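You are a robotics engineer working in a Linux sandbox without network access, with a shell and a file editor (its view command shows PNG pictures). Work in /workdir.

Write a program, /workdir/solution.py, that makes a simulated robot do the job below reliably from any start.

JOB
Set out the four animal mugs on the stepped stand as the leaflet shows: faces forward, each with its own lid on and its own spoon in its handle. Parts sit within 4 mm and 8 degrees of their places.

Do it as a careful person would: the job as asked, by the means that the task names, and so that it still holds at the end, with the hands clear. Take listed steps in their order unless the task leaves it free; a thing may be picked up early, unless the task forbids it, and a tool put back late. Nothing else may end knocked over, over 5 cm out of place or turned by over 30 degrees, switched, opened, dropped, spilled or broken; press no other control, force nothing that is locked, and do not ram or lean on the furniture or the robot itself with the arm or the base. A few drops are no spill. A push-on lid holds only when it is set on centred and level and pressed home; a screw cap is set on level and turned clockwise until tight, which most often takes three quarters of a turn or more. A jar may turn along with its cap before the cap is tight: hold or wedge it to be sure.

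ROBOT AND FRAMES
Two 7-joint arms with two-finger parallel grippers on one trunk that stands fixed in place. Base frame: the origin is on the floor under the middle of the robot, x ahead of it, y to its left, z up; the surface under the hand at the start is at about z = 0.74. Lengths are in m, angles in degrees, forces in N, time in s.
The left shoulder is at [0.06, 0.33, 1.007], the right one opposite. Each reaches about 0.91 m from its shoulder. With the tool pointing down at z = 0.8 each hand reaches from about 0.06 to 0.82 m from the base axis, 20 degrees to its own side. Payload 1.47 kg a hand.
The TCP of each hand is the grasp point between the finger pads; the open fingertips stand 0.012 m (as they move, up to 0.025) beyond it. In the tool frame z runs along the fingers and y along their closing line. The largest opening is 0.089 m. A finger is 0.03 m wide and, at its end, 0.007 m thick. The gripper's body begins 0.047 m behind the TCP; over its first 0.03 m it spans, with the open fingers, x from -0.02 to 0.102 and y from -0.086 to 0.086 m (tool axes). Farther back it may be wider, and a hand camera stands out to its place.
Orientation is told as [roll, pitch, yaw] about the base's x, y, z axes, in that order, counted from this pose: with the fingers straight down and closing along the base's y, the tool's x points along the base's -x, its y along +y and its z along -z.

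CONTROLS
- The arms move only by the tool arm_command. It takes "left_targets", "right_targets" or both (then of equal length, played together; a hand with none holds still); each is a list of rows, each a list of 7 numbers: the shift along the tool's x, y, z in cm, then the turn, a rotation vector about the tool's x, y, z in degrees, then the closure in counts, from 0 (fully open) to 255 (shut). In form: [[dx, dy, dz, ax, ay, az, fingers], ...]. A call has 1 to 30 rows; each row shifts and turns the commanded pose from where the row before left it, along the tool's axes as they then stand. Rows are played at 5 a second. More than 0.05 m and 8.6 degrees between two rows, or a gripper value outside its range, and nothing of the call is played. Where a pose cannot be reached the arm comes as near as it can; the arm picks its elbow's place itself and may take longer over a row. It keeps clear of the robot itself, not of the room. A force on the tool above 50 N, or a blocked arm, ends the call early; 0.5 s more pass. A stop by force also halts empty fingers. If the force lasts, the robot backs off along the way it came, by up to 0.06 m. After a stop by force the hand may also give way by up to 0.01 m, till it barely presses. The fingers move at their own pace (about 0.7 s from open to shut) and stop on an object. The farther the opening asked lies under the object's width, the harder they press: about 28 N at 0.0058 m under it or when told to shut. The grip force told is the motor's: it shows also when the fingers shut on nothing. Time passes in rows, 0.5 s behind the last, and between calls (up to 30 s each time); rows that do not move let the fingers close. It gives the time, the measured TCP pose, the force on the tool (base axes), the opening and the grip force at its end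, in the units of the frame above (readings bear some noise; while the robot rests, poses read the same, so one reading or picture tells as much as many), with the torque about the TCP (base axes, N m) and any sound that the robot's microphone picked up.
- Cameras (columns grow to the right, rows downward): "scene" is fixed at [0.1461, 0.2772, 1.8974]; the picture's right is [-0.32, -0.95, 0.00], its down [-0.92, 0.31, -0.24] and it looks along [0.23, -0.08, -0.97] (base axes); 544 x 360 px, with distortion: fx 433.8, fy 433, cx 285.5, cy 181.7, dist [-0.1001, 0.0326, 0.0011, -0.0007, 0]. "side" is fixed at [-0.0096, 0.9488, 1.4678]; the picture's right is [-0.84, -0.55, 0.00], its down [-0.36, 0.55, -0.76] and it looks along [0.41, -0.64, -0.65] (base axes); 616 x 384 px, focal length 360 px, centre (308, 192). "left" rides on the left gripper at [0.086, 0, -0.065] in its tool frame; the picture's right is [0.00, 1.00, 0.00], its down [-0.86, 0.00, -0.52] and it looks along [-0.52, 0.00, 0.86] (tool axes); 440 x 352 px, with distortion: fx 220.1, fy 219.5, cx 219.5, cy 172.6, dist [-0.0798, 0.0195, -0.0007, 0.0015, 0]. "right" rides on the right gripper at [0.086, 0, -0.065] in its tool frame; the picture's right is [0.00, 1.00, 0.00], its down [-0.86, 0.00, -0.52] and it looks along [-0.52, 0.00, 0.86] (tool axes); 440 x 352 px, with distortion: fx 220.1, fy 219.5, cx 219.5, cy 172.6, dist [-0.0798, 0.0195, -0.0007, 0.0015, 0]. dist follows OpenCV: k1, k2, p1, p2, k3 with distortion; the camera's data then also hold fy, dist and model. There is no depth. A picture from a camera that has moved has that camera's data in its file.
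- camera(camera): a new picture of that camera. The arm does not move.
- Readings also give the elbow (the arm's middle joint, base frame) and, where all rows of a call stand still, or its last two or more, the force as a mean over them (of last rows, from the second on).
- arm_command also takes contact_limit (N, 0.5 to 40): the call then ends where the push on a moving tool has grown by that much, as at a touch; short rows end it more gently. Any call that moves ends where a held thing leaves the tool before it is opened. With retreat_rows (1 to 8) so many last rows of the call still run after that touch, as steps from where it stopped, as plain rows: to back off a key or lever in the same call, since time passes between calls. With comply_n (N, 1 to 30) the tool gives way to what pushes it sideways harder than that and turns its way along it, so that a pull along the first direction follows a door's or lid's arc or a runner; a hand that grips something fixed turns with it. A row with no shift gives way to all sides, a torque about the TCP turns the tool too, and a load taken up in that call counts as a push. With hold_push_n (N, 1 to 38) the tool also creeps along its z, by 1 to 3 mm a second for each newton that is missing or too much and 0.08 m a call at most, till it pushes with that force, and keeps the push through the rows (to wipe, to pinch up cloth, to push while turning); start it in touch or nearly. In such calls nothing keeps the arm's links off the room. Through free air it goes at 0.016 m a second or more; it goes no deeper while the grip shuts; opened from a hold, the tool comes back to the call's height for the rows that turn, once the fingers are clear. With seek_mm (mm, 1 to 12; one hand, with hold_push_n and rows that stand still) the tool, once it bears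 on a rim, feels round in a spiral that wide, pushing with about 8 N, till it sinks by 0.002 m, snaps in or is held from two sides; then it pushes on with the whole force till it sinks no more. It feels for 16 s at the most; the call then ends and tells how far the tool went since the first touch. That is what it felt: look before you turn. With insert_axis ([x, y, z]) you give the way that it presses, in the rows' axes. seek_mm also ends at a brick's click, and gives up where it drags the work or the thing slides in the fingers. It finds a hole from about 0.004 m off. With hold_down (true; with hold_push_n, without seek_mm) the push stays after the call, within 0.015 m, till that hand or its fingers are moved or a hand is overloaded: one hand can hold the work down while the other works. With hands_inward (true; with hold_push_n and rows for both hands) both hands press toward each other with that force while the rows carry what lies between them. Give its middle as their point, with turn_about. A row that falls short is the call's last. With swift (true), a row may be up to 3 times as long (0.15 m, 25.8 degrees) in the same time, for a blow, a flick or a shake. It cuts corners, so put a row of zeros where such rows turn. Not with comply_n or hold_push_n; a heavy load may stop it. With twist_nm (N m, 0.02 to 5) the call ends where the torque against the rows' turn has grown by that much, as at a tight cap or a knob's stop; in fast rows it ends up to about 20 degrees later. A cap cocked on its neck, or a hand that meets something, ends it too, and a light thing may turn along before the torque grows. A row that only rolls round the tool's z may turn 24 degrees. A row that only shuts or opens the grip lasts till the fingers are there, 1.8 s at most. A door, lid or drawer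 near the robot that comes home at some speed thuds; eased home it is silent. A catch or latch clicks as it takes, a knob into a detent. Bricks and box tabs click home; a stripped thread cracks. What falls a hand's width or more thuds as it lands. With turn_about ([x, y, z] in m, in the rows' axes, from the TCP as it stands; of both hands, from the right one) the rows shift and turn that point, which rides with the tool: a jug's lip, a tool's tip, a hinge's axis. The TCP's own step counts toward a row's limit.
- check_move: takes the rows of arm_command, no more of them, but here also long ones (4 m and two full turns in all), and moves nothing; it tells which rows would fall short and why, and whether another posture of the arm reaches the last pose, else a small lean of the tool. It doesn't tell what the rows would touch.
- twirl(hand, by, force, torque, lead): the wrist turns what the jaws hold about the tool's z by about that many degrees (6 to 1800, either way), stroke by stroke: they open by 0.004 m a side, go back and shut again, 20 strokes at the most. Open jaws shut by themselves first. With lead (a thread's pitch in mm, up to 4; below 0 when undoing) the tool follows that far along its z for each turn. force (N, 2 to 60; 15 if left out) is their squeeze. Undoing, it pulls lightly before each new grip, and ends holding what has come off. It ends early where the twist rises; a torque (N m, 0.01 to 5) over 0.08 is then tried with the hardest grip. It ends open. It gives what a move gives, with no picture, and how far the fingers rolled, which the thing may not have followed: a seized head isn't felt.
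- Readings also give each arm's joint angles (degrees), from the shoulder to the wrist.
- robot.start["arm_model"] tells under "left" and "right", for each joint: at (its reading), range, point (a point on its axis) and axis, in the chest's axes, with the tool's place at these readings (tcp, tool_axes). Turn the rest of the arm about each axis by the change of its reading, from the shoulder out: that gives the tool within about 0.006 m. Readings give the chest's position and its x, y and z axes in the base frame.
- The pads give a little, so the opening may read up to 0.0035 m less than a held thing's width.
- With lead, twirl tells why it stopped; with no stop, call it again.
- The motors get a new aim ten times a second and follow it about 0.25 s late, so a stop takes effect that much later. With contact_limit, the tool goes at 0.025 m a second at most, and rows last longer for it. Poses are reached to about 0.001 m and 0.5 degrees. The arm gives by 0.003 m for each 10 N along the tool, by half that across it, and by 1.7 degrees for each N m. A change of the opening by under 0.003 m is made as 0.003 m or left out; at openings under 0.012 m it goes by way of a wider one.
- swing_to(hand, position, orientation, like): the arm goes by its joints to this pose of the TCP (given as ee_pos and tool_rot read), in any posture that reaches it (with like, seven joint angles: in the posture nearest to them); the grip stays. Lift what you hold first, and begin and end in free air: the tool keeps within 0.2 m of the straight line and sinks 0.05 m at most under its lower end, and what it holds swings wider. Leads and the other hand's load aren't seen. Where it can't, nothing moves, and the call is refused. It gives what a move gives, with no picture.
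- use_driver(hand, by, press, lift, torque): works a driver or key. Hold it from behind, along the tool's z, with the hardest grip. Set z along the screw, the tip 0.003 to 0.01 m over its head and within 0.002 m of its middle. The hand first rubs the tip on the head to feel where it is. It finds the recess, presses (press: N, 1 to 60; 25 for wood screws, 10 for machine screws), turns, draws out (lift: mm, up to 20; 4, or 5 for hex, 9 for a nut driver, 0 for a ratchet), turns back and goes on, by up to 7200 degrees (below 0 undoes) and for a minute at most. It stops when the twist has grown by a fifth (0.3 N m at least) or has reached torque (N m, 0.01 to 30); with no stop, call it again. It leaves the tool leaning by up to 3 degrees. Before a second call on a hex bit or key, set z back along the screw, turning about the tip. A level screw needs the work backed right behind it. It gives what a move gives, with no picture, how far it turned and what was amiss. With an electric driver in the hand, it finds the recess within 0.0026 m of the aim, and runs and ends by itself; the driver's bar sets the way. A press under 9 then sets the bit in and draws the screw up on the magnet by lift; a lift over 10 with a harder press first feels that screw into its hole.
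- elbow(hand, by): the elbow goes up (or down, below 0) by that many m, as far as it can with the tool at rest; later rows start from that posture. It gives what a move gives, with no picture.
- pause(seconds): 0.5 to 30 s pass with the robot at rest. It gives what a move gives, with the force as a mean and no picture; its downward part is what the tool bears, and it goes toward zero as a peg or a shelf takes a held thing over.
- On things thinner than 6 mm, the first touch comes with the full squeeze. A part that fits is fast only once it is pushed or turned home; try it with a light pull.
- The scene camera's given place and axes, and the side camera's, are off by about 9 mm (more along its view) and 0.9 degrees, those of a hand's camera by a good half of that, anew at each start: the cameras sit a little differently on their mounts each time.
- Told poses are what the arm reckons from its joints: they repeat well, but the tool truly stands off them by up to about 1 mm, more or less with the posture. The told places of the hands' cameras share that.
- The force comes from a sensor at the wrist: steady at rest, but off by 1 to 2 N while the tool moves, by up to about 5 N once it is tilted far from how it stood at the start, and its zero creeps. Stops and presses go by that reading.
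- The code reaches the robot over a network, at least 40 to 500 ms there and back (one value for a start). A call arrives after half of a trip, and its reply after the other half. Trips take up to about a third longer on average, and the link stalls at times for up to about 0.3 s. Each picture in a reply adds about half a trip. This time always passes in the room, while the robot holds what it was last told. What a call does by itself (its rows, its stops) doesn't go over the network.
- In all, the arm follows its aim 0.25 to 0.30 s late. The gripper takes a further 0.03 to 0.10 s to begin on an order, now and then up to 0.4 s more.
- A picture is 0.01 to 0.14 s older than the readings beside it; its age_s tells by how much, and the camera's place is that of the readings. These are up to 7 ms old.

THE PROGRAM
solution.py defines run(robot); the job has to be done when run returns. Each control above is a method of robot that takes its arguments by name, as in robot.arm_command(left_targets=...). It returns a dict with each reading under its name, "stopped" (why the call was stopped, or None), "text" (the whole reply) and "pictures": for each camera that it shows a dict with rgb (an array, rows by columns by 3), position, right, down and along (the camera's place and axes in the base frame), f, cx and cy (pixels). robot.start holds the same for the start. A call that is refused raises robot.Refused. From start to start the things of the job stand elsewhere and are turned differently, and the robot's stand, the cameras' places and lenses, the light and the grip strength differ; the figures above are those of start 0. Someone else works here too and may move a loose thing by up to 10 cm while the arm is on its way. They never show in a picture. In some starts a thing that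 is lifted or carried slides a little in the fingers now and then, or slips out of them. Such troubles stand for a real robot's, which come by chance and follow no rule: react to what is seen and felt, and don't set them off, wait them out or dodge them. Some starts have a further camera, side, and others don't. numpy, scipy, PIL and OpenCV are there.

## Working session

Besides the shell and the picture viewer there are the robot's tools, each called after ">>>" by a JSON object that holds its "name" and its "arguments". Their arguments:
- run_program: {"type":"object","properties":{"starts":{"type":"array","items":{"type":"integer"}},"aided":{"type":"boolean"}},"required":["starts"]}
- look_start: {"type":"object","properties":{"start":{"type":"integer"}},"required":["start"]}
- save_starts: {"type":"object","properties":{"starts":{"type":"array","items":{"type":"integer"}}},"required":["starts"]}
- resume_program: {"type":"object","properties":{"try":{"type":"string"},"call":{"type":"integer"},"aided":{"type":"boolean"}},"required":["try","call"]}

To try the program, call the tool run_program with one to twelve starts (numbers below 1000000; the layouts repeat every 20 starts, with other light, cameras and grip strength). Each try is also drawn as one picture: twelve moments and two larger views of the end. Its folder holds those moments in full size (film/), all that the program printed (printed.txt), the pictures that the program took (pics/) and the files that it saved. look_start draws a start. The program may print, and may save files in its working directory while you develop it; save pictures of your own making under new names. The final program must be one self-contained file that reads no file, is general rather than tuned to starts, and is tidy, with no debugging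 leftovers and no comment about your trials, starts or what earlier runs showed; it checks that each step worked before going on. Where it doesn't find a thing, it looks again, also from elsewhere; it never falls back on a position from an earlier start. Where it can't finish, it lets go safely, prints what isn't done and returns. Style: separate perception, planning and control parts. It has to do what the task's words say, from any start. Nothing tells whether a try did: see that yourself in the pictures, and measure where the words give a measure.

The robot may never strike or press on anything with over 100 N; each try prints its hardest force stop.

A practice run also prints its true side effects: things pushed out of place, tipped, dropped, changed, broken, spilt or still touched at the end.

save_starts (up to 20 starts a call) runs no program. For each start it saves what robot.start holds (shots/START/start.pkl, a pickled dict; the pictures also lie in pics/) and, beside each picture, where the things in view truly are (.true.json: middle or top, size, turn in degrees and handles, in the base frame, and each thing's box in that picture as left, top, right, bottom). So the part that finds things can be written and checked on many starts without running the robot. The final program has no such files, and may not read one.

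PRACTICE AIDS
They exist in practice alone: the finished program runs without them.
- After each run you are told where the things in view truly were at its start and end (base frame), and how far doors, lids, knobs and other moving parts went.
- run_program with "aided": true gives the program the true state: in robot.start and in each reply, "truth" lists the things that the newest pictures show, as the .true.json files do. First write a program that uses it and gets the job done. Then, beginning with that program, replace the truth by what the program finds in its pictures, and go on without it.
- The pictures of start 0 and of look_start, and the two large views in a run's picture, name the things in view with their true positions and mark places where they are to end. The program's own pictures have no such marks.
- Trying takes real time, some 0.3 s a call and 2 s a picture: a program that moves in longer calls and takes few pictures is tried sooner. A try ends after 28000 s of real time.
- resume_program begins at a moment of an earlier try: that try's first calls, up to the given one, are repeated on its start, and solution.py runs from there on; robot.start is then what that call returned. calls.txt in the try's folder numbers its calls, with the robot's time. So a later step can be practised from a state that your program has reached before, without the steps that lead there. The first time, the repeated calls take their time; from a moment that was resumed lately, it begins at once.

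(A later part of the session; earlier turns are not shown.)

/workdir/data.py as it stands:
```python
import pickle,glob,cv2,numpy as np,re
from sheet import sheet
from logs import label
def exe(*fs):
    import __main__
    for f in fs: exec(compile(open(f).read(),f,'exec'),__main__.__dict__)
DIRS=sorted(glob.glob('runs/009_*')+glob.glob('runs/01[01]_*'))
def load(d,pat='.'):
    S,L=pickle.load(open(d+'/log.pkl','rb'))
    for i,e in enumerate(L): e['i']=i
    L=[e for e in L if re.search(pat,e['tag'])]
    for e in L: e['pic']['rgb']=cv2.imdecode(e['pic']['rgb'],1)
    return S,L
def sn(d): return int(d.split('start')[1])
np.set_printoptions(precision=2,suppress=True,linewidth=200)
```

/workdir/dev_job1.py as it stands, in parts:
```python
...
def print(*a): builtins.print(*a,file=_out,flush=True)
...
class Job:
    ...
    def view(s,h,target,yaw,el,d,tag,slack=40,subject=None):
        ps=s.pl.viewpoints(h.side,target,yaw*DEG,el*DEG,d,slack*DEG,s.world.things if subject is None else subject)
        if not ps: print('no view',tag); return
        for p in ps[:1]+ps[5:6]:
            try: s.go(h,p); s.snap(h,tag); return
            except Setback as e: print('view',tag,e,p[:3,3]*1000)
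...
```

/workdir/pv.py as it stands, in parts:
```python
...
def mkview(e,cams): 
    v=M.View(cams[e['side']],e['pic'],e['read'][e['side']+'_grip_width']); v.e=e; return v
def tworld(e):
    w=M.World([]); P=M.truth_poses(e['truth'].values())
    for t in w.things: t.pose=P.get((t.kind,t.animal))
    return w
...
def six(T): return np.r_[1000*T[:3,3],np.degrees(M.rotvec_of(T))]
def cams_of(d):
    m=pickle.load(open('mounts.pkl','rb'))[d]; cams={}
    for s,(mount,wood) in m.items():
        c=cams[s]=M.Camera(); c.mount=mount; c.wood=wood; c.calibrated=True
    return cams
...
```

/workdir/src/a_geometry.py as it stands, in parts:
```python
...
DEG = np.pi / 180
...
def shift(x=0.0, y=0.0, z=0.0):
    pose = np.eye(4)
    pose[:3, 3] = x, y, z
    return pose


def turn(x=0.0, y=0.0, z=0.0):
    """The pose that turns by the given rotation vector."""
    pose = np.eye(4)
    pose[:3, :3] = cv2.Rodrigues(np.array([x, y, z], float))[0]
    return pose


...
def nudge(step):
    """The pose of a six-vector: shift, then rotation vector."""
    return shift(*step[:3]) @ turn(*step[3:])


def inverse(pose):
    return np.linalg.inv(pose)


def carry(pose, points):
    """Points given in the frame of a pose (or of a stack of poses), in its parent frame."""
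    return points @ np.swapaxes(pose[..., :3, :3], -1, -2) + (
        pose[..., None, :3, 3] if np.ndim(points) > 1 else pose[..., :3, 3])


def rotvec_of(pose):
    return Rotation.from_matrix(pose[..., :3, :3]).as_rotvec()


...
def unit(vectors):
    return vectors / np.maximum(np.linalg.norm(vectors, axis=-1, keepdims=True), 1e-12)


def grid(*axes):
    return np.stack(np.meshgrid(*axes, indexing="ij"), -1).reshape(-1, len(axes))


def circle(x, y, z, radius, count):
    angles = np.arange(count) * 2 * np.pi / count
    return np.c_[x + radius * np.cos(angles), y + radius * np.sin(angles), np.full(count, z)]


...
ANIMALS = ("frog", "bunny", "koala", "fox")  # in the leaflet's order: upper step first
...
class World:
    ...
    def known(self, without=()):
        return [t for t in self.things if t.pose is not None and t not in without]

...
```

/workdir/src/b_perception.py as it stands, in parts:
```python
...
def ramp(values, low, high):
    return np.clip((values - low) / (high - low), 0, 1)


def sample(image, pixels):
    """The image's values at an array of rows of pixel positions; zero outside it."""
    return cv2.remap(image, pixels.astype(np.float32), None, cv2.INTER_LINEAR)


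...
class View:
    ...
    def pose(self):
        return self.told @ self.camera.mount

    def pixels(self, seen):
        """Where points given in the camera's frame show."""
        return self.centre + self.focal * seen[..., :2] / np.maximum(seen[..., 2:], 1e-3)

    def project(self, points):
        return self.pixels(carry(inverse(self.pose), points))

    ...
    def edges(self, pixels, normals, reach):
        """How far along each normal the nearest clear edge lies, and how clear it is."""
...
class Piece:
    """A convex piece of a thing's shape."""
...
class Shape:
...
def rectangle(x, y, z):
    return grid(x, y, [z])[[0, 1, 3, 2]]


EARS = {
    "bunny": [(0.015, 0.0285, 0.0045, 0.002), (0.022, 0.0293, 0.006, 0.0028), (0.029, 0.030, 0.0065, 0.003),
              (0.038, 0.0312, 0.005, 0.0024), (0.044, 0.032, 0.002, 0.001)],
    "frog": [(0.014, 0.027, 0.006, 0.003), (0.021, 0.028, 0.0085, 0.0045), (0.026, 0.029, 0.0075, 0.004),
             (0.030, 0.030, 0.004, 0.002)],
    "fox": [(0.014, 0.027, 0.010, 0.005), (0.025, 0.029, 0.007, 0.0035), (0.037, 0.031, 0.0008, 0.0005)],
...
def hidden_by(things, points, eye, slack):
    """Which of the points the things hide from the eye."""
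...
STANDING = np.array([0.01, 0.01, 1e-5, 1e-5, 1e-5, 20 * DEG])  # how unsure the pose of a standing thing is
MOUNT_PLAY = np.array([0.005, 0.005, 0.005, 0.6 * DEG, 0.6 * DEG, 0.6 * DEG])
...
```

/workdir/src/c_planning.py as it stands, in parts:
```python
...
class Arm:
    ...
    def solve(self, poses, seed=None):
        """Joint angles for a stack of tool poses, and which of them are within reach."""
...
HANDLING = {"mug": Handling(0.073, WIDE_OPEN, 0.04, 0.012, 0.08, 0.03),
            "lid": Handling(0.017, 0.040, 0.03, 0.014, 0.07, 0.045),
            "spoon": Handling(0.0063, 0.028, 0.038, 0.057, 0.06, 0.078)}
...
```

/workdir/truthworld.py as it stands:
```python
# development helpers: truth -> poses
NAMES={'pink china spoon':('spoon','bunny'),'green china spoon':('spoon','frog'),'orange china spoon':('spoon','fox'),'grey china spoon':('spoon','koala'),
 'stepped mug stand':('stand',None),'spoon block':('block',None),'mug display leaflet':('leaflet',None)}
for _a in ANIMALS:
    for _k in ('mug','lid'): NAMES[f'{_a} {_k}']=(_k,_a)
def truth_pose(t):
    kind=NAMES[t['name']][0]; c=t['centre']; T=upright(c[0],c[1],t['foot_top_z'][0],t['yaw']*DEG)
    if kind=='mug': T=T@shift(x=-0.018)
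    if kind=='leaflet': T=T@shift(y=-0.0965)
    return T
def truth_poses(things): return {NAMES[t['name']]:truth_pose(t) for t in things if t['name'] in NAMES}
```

View /workdir/v/a.png

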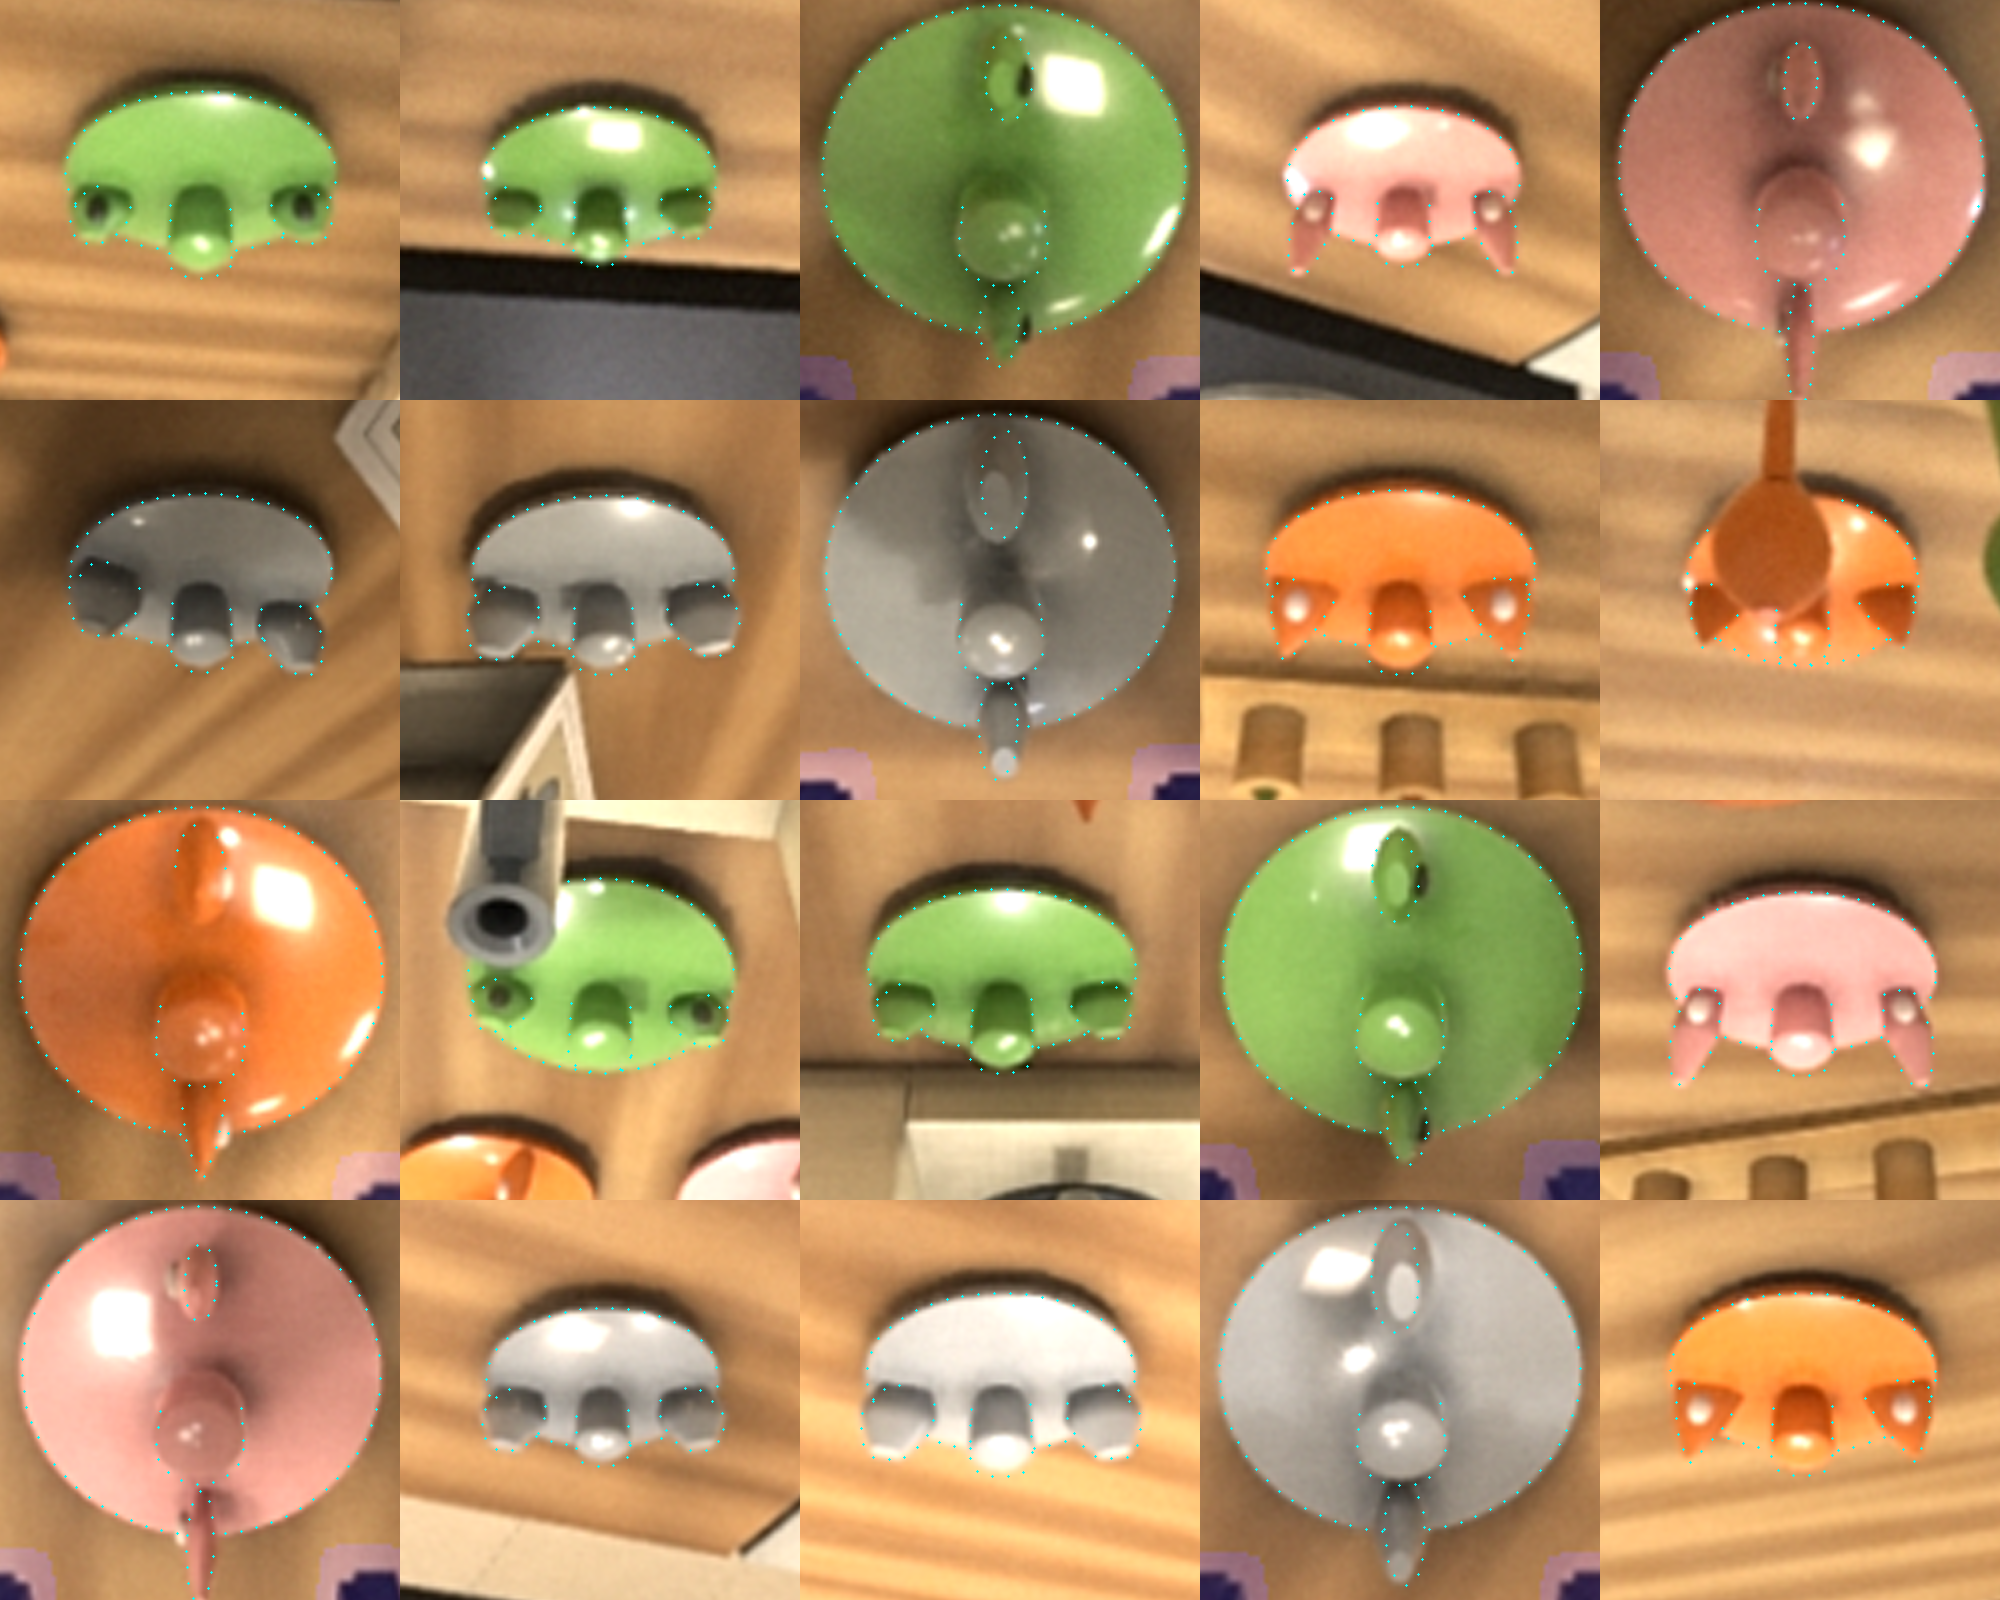

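```bash
cd /workdir && cat > t_shape.py <<'E'
from pv import *
import json
P0=dict(mr=.0368,mb=.0328,mh=.072,mr0=.032,mr1=.0355,mz1=.008,mr2=.0368,tx=.064,tt=.068,tr=.0085,tb=.004,tbz=.065,t0=.010,
 lr=.0389,le=.0115,lz0=.0085,lr0=.0385,kr=.0085,kt=.0355,kr0=.0085,
 sx=.15,sy=.115,sl=.024,sh=.062,sm=0.,rl=-.095,rr=.060,rb=.060,rf=-.055,ri=.0365,ro=.0415,rzi=.002,rzo=.002,
 bx=.105,by=.028,bz=.012,br=.011,bt=.036,bb=.004,bp=.052,
 p0=.0025,p1=.003,pa1=.009,pa2=.0115,pa3=.009,pa4=.003,pb1=.003,pb2=.0035,pb3=.003,pl=.110,py=0.,pq0=.0025,pq1=.003)
for a,L in EARS.items():
    for i,(z,x,w,d) in enumerate(L): P0.update({f'{a}z{i}':z,f'{a}x{i}':x,f'{a}w{i}':w,f'{a}d{i}':d})
P=dict(P0)
if os.path.exists('shape.json'): P.update(json.load(open('shape.json')))
def C(x,z,r): return circle(x,0,z,r,48 if r>0.02 else 20)
def El(z,x,a,b,side=1,y=0): return circle(0,0,0,1,16)*(a,b,1)+(side*x,y,z)
def clouds(kind,animal,p):
    class O: pass
    o=O(); o.__dict__.update(p)
    if kind=='mug': return [np.vstack([C(0,0,o.mr0),C(0,o.mz1,o.mr1),C(0,.03,o.mr2),C(0,o.mh,o.mr)]),np.vstack([C(o.tx,o.t0,o.tr),C(o.tx,o.tt,o.tr)])],[C(0,o.mh,o.mr),C(0,o.mh,o.mb),C(o.tx,o.tbz,o.tb)*1,C(o.tx,o.tt,o.tr)]
    if kind=='lid':
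        e=[[p[f'{animal}{k}{i}'] for k in'zxwd'] for i in range(len(EARS[animal]))]
        return [np.vstack([C(0,o.lz0,o.lr0),C(0,o.le,o.lr),C(0,.018,.012)]),np.vstack([C(0,.016,o.kr0),C(0,o.kt,o.kr)])]+[np.vstack([El(*l,s) for l in e]) for s in(1,-1)],[]
    if kind=='stand':
        R=[(o.rl,o.rb,o.sh),(o.rr,o.rb,o.sh),(o.rl,o.rf,o.sl),(o.rr,o.rf,o.sl)]
        return [grid((-o.sx,o.sx),(-o.sy,.01),(0,o.sl)),grid((-o.sx,o.sx),(o.sm,o.sy),(0,o.sh))],[rectangle((-o.sx,o.sx),(-o.sy,o.sy),o.sl),rectangle((-o.sx,o.sx),(o.sm,o.sy),o.sh)]+[circle(u,v,z+dz,r,48) for u,v,z in R for r,dz in((o.ri,o.rzi),(o.ro,o.rzo))]
    if kind=='block':
        X=np.array([-1.5,-.5,.5,1.5])*o.bp
        return [grid((-o.bx,o.bx),(-o.by,o.by),(0,o.bz))]+[np.vstack([C(x,.008,o.br),C(x,o.bt,o.br)]) for x in X],[C(x,o.bt,o.bb) for x in X]
    if kind=='spoon':
        return [np.vstack([El(0,0,o.p0,o.pq0),El(.075,0,o.p1,o.pq1)]),np.vstack([El(.072,0,.003,.002),El(.081,0,o.pa1,o.pb1,y=o.py),El(.09,0,o.pa2,o.pb2,y=o.py),El(.101,0,o.pa3,o.pb3,y=o.py),El(o.pl,0,o.pa4,.001,y=o.py)])],[]
names=list(P0); orig=M.shape_of; SH={}; DV={}
def rebuild():
    for k,a in [('mug',a) for a in ANIMALS]+[('lid',a) for a in ANIMALS]+[('spoon',a) for a in ANIMALS]+[('stand',None),('block',None)]:
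        pc,cr=clouds(k,a,P); SH[k,a]=Shape([Piece(c) for c in pc],cr); V0=np.vstack(cr+pc); D=[]
        for n in names:
            q=dict(P); q[n]+=1e-6; pc2,cr2=clouds(k,a,q); D.append((np.vstack(cr2+pc2)-V0)/1e-6)
        DV[k,a]=np.stack(D,2)
M.shape_of=lambda k,a:SH.get((k,a)) or orig(k,a)
def outline2(view,thing,others,spacing=2.5):
    shape,to_camera=SH[thing.kind,thing.animal],inverse(view.pose)@thing.pose
    loops=[];n=0
    for c in shape.creases: loops.append(n+np.arange(len(c))); n+=len(c)
    for piece in shape.pieces:
        px=view.pixels(carry(to_camera,piece.points)).astype(np.float32); loops.append(n+cv2.convexHull(px,returnPoints=False)[:,0]); n+=len(piece.points)
    VV=np.vstack(shape.creases+[p.points for p in shape.pieces]); i0=np.concatenate(loops); i1=np.concatenate([np.roll(l,-1) for l in loops])
    seen=carry(to_camera,np.stack([VV[i0],VV[i1]])); ways=np.diff(view.pixels(seen),axis=0)[0]*(seen[...,2].min(0)>0.03)[:,None]
    tr=np.r_[0,np.cumsum(np.linalg.norm(ways,axis=1))]; spacing*=1 if thing.kind in HANDLING else 2
    at=np.interp(np.arange(spacing/2,tr[-1],spacing),tr,np.arange(len(tr))); ix=at.astype(int); fr=(at-ix)[:,None]
    if len(at)<5: return None
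    pts=VV[i0[ix]]*(1-fr)+VV[i1[ix]]*fr; nr=unit(ways[ix])@[[0,-1],[1,0]]
    g=sample(view.free,view.pixels(carry(to_camera,pts))[None])[0]>0.99
    if g.sum()<5: return None
    pl,eye=carry(thing.pose,pts[g]),view.pose[:3,3]
    hid=M.hidden_by([t for t in others if (t.kind,t.animal)!=(thing.kind,thing.animal)],pl,eye,-0.0005)
    own=M.hidden_by([thing],pl,eye,0.0003)
    if thing.kind=='mug': own&=~(np.hypot(pts[g,0]-P['tx'],pts[g,1])<0.005)
    g[g]=~(hid|own)
    if g.sum()<5: return None
    D=DV[thing.kind,thing.animal]
    return pts[g],nr[g],(D[i0[ix[g]]]*(1-fr[g,:,None])+D[i1[ix[g]]]*fr[g,:,None]).astype(np.float32)
state=pickle.load(open('shape_state.pkl','rb')) if os.path.exists('shape_state.pkl') else {}
def run(d,reach):
    S,L=load(d,'survey|calib|_pre|_study|mug_at|_after|final'); cams=cams_of(d); st=state.setdefault(d,{})
    for s in cams: cams[s].mount=st.get(s,cams[s].mount)
    keys=[];M_=[]
    for e in L:
        v=mkview(e,cams); w=tworld(e); use=[]
        for n,t in e['truth'].items():
            if n not in NAMES or n not in e['fresh'] or 'leaflet' in n: continue
            k,a=NAMES[n]; th=[x for x in w.things if (x.kind,x.animal)==(k,a)][0]; key=(n,tuple(t['centre']),t['yaw'])
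            if k=='spoon' and key not in st: th.pose=th.pose@shift(z=.055)@turn(x=2*DEG)@shift(z=-.055)
            th.pose=st.setdefault(key,th.pose); st.setdefault(('T',)+key,th.pose)
            if t['tilt']>(3 if k=='spoon' else 0): continue
            if k=='spoon' and th.pose[2,3]>0.755: continue
            use.append((key,th))
        for key,th in use:
            o=outline2(v,th,w.known())
            if o is None: continue
            pts,nr,D=o; px=v.project(carry(th.pose,pts)); off,sg=v.edges(px,nr,reach)
            tc=inverse(v.pose)@th.pose; seen=carry(tc,pts)
            sl=np.c_[nr,-(nr*seen[:,:2]).sum(1)/seen[:,2]]*v.focal/seen[:,2:]; own=sl@tc[:3,:3]
            if key not in keys: keys.append(key)
            # tool truly stands off by ~0.4mm / 0.05deg per view: handled by down-weighting far views
            M_.append((e['side'],keys.index(key),np.c_[np.einsum('ni,nik->nk',own,D),-sl,-np.cross(seen,sl),own,np.cross(pts,own)].astype(np.float32),-off,ramp(sg,.02,.15)*np.minimum(1,(0.2/seen[:,2])**2),key[0],seen[:,2]))
    nP=len(names); N=nP+12+6*len(keys); x=np.zeros(N)
    for it in range(4):
        A=np.zeros((N,N)); b=np.zeros(N); res=[]
        for side,ki,J,er,wt,_,z in M_:
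            ix=np.r_[np.arange(nP),nP+(0 if side=='left' else 6)+np.arange(6),nP+12+6*ki+np.arange(6)]
            e=er+J@x[ix]; W=J.T*wt/(1+(e/(.35*reach))**2); A[np.ix_(ix,ix)]+=W@J; b[ix]-=W@er; res.append(np.abs(e[wt>.3]))
        for i,s in enumerate(('left','right')):
            sl=slice(nP+6*i,nP+6*i+6); k=MOUNT_PLAY**-2.; A[sl,sl]+=np.diag(k); b[sl]-=k*np.r_[cams[s].mount[:3,3],rotvec_of(cams[s].mount)]
        for i,key in enumerate(keys):
            sl=slice(nP+12+6*i,nP+18+6*i); sig=STANDING.copy()
            if 'spoon' in key[0] and 'block' not in key[0]: sig[3:5]=1*DEG
            if 'lid' in key[0] and key[1][2]>0.8: sig[2]=0.002
            if 'mug' in key[0] and 'stand' not in key[0] and key[1][2]>0.79: sig[2]=0.002
            k=sig**-2.; D=inverse(st[('T',)+key])@st[key]; A[sl,sl]+=np.diag(k); b[sl]-=k*np.r_[D[:3,3],rotvec_of(D)]
        x[nP:]=np.linalg.solve(A[nP:,nP:],b[nP:])
    X=np.linalg.solve(A[nP:,nP:],A[nP:,:nP])
    return A[:nP,:nP]-A[:nP,nP:]@X,b[:nP]-A[:nP,nP:]@x[nP:],(x[nP:],X,keys,cams),np.median(np.concatenate(res))
for reach in map(float,sys.argv[1:]):
    rebuild(); R=[run(d,reach) for d in DIRS]; k=np.array([0.0001 if n in('mh',) else 0.0004 for n in names])**-2.
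    cur=np.array([P[n]-P0[n] for n in names]); dx=np.linalg.solve(sum(r[0] for r in R)+np.diag(k),sum(r[1] for r in R)-k*cur)
    for n,v in zip(names,dx): P[n]+=v
    al=[]
    for d,r in zip(DIRS,R):
        x,X,keys,cams=r[2]; x=x-X@dx; st=state[d]
        for i,s in enumerate(('left','right')): st[s]=cams[s].mount@nudge(x[6*i:6*i+6]); al.append(six(st[s])-six(cams_of(d)[s].mount))
        for i,key in enumerate(keys): st[key]=st[key]@nudge(x[12+6*i:18+6*i])
    print(reach,np.mean([r[3] for r in R]),np.mean(al,0),np.std(al,0)); print({n:round(1000*P[n],2) for n in names if not n.startswith(ANIMALS)},flush=True)
    json.dump(P,open('shape.json','w')); pickle.dump(state,open('shape_state.pkl','wb'))
print({n:round(1000*P[n],1) for n in names if n.startswith(ANIMALS)})
E
time python t_shape.py 4 3 2.5
```

```text
4.0 0.6127389846305005 [-0.12 -0.12  0.73  0.    0.01  0.01] [0.26 0.27 0.34 0.04 0.03 0.04]
{'mr': np.float64(36.92), 'mb': np.float64(33.0), 'mh': np.float64(72.01), 'mr0': np.float64(31.92), 'mr1': np.float64(35.93), 'mz1': np.float64(9.5), 'mr2': np.float64(37.28), 'tx': np.float64(63.92), 'tt': np.float64(68.0), 'tr': np.float64(8.42), 'tb': np.float64(4.12), 'tbz': np.float64(65.49), 't0': np.float64(10.15), 'lr': np.float64(39.0), 'le': np.float64(10.92), 'lz0': np.float64(10.26), 'lr0': np.float64(38.97), 'kr': np.float64(8.61), 'kt': np.float64(34.41), 'kr0': np.float64(8.16), 'sx': np.float64(149.83), 'sy': np.float64(114.79), 'sl': np.float64(23.05), 'sh': np.float64(61.23), 'sm': np.float64(0.37), 'rl': np.float64(-94.92), 'rr': np.float64(59.88), 'rb': np.float64(59.87), 'rf': np.float64(-55.04), 'ri': np.float64(36.03), 'ro': np.float64(42.37), 'rzi': np.float64(1.95), 'rzo': np.float64(1.89), 'bx': np.float64(104.26), 'by': np.float64(27.32), 'bz':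 np.float64(10.72), 'br': np.float64(11.56), 'bt': np.float64(35.66), 'bb': np.float64(4.59), 'bp': np.float64(52.01), 'p0': np.float64(3.32), 'p1': np.float64(3.25), 'pa1': np.float64(8.9), 'pa2': np.float64(11.57), 'pa3': np.float64(9.1), 'pa4': np.float64(3.06), 'pb1': np.float64(3.6), 'pb2': np.float64(3.81), 'pb3': np.float64(2.96), 'pl': np.float64(109.48), 'py': np.float64(-0.44), 'pq0': np.float64(2.99), 'pq1': np.float64(3.19)}
3.0 0.37495927955052216 [-0.13 -0.3   1.05 -0.    0.    0.01] [0.3  0.33 0.44 0.05 0.03 0.05]
{'mr': np.float64(36.98), 'mb': np.float64(32.98), 'mh': np.float64(71.9), 'mr0': np.float64(31.88), 'mr1': np.float64(36.1), 'mz1': np.float64(9.96), 'mr2': np.float64(37.64), 'tx': np.float64(63.9), 'tt': np.float64(67.88), 'tr': np.float64(8.47), 'tb': np.float64(4.17), 'tbz': np.float64(65.67), 't0': np.float64(10.37), 'lr': np.float64(38.99), 'le': np.float64(10.69), 'lz0': np.float64(10.3), 'lr0': np.float64(39.03), 'kr': np.float64(8.71), 'kt': np.float64(33.9), 'kr0': np.float64(8.0), 'sx': np.float64(149.78), 'sy': np.float64(114.76), 'sl': np.float64(22.73), 'sh': np.float64(60.86), 'sm': np.float64(0.52), 'rl': np.float64(-94.98), 'rr': np.float64(59.92), 'rb': np.float64(59.91), 'rf': np.float64(-55.02), 'ri': np.float64(35.8), 'ro': np.float64(42.7), 'rzi': np.float64(1.85), 'rzo': np.float64(1.69), 'bx': np.float64(104.2), 'by': np.float64(27.39), 'bz': np.float64(8.98), 'br': np.float64(11.79), 'bt': np.float64(35.64), 'bb': np.float64(4.88), 'bp': np.float64(52.02), 'p0': np.float64(3.43), 'p1': np.float64(3.3), 'pa1': np.float64(8.96), 'pa2': np.float64(11.68), 'pa3': np.float64(9.21), 'pa4': np.float64(3.13), 'pb1': np.float64(3.79), 'pb2': np.float64(3.83), 'pb3': np.float64(2.99), 'pl': np.float64(109.15), 'py': np.float64(-0.59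), 'pq0': np.float64(3.11), 'pq1': np.float64(3.25)}
2.5 0.3240515193097115 [-0.12 -0.37  1.19 -0.    0.    0.01] [0.31 0.35 0.47 0.05 0.03 0.05]
{'mr': np.float64(37.0), 'mb': np.float64(32.96), 'mh': np.float64(71.81), 'mr0': np.float64(31.84), 'mr1': np.float64(36.16), 'mz1': np.float64(10.09), 'mr2': np.float64(37.87), 'tx': np.float64(63.9), 'tt': np.float64(67.78), 'tr': np.float64(8.5), 'tb': np.float64(4.17), 'tbz': np.float64(65.68), 't0': np.float64(10.56), 'lr': np.float64(38.97), 'le': np.float64(10.61), 'lz0': np.float64(10.23), 'lr0': np.float64(39.03), 'kr': np.float64(8.78), 'kt': np.float64(33.65), 'kr0': np.float64(7.91), 'sx': np.float64(149.77), 'sy': np.float64(114.76), 'sl': np.float64(22.6), 'sh': np.float64(60.69), 'sm': np.float64(0.63), 'rl': np.float64(-95.0), 'rr': np.float64(59.95), 'rb': np.float64(59.97), 'rf': np.float64(-55.0), 'ri': np.float64(35.69), 'ro': np.float64(42.76), 'rzi': np.float64(1.79), 'rzo': np.float64(1.66), 'bx': np.float64(104.28), 'by': np.float64(27.49), 'bz': np.float64(7.94), 'br': np.float64(11.86), 'bt': np.float64(35.63), 'bb': np.float64(5.02), 'bp': np.float64(52.02), 'p0': np.float64(3.4), 'p1': np.float64(3.32), 'pa1': np.float64(9.01), 'pa2': np.float64(11.75), 'pa3': np.float64(9.29), 'pa4': np.float64(3.21), 'pb1': np.float64(3.87), 'pb2': np.float64(3.81), 'pb3': np.float64(3.01), 'pl': np.float64(108.92), 'py': np.float64(-0.66), 'pq0': np.float64(3.12), 'pq1': np.float64(3.28)}
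{'bunnyz0': np.float64(14.0), 'bunnyx0': np.float64(27.7), 'bunnyw0': np.float64(5.1), 'bunnyd0': np.float64(2.3), 'bunnyz1': np.float64(22.3), 'bunnyx1': np.float64(29.1), 'bunnyw1': np.float64(6.2), 'bunnyd1': np.float64(3.5), 'bunnyz2': np.float64(28.2), 'bunnyx2': np.float64(29.7), 'bunnyw2': np.float64(6.8), 'bunnyd2': np.float64(3.7), 'bunnyz3': np.float64(37.5), 'bunnyx3': np.float64(31.2), 'bunnyw3': np.float64(4.0), 'bunnyd3': np.float64(2.2), 'bunnyz4': np.float64(43.6), 'bunnyx4': np.float64(32.4), 'bunnyw4': np.float64(2.0), 'bunnyd4': np.float64(1.1), 'frogz0': np.float64(12.8), 'frogx0': np.float64(27.9), 'frogw0': np.float64(6.9), 'frogd0': np.float64(3.1), 'frogz1': np.float64(19.6), 'frogx1': np.float64(28.2), 'frogw1': np.float64(9.3), 'frogd1': np.float64(5.0), 'frogz2': np.float64(24.8), 'frogx2': np.float64(28.6), 'frogw2': np.float64(6.6), 'frogd2': np.float64(3.6), 'frogz3': np.float64(28.8), 'frogx3': np.float64(29.5), 'frogw3': np.float64(3.6), 'frogd3': np.float64(2.0), 'foxz0': np.float64(12.8), 'foxx0': np.float64(27.0), 'foxw0': np.float64(11.1), 'foxd0': np.float64(5.3), 'foxz1': np.float64(24.6), 'foxx1': np.float64(28.6), 'foxw1': np.float64(7.4), 'foxd1': np.float64(3.6), 'foxz2': np.float64(35.1), 'foxx2': np.float64(31.3), 'foxw2': np.float64(1.0), 'foxd2': np.float64(0.3), 'koalaz0': np.float64(13.2), 'koalax0': np.float64(28.3), 'koalaw0': np.float64(8.1), 'koalad0': np.float64(4.0), 'koalaz1': np.float64(21.5), 'koalax1': np.float64(28.8), 'koalaw1': np.float64(11.2), 'koalad1': np.float64(6.1), 'koalaz2': np.float64(28.7), 'koalax2': np.float64(29.0), 'koalaw2': np.float64(8.7), 'koalad2': np.float64(4.2), 'koalaz3': np.float64(33.9), 'koalax3': np.float64(30.2), 'koalaw3': np.float64(4.8), 'koalad3': np.float64(2.7)}
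real	4m31.955s
user	4m49.775s
sys	0m6.790s
```

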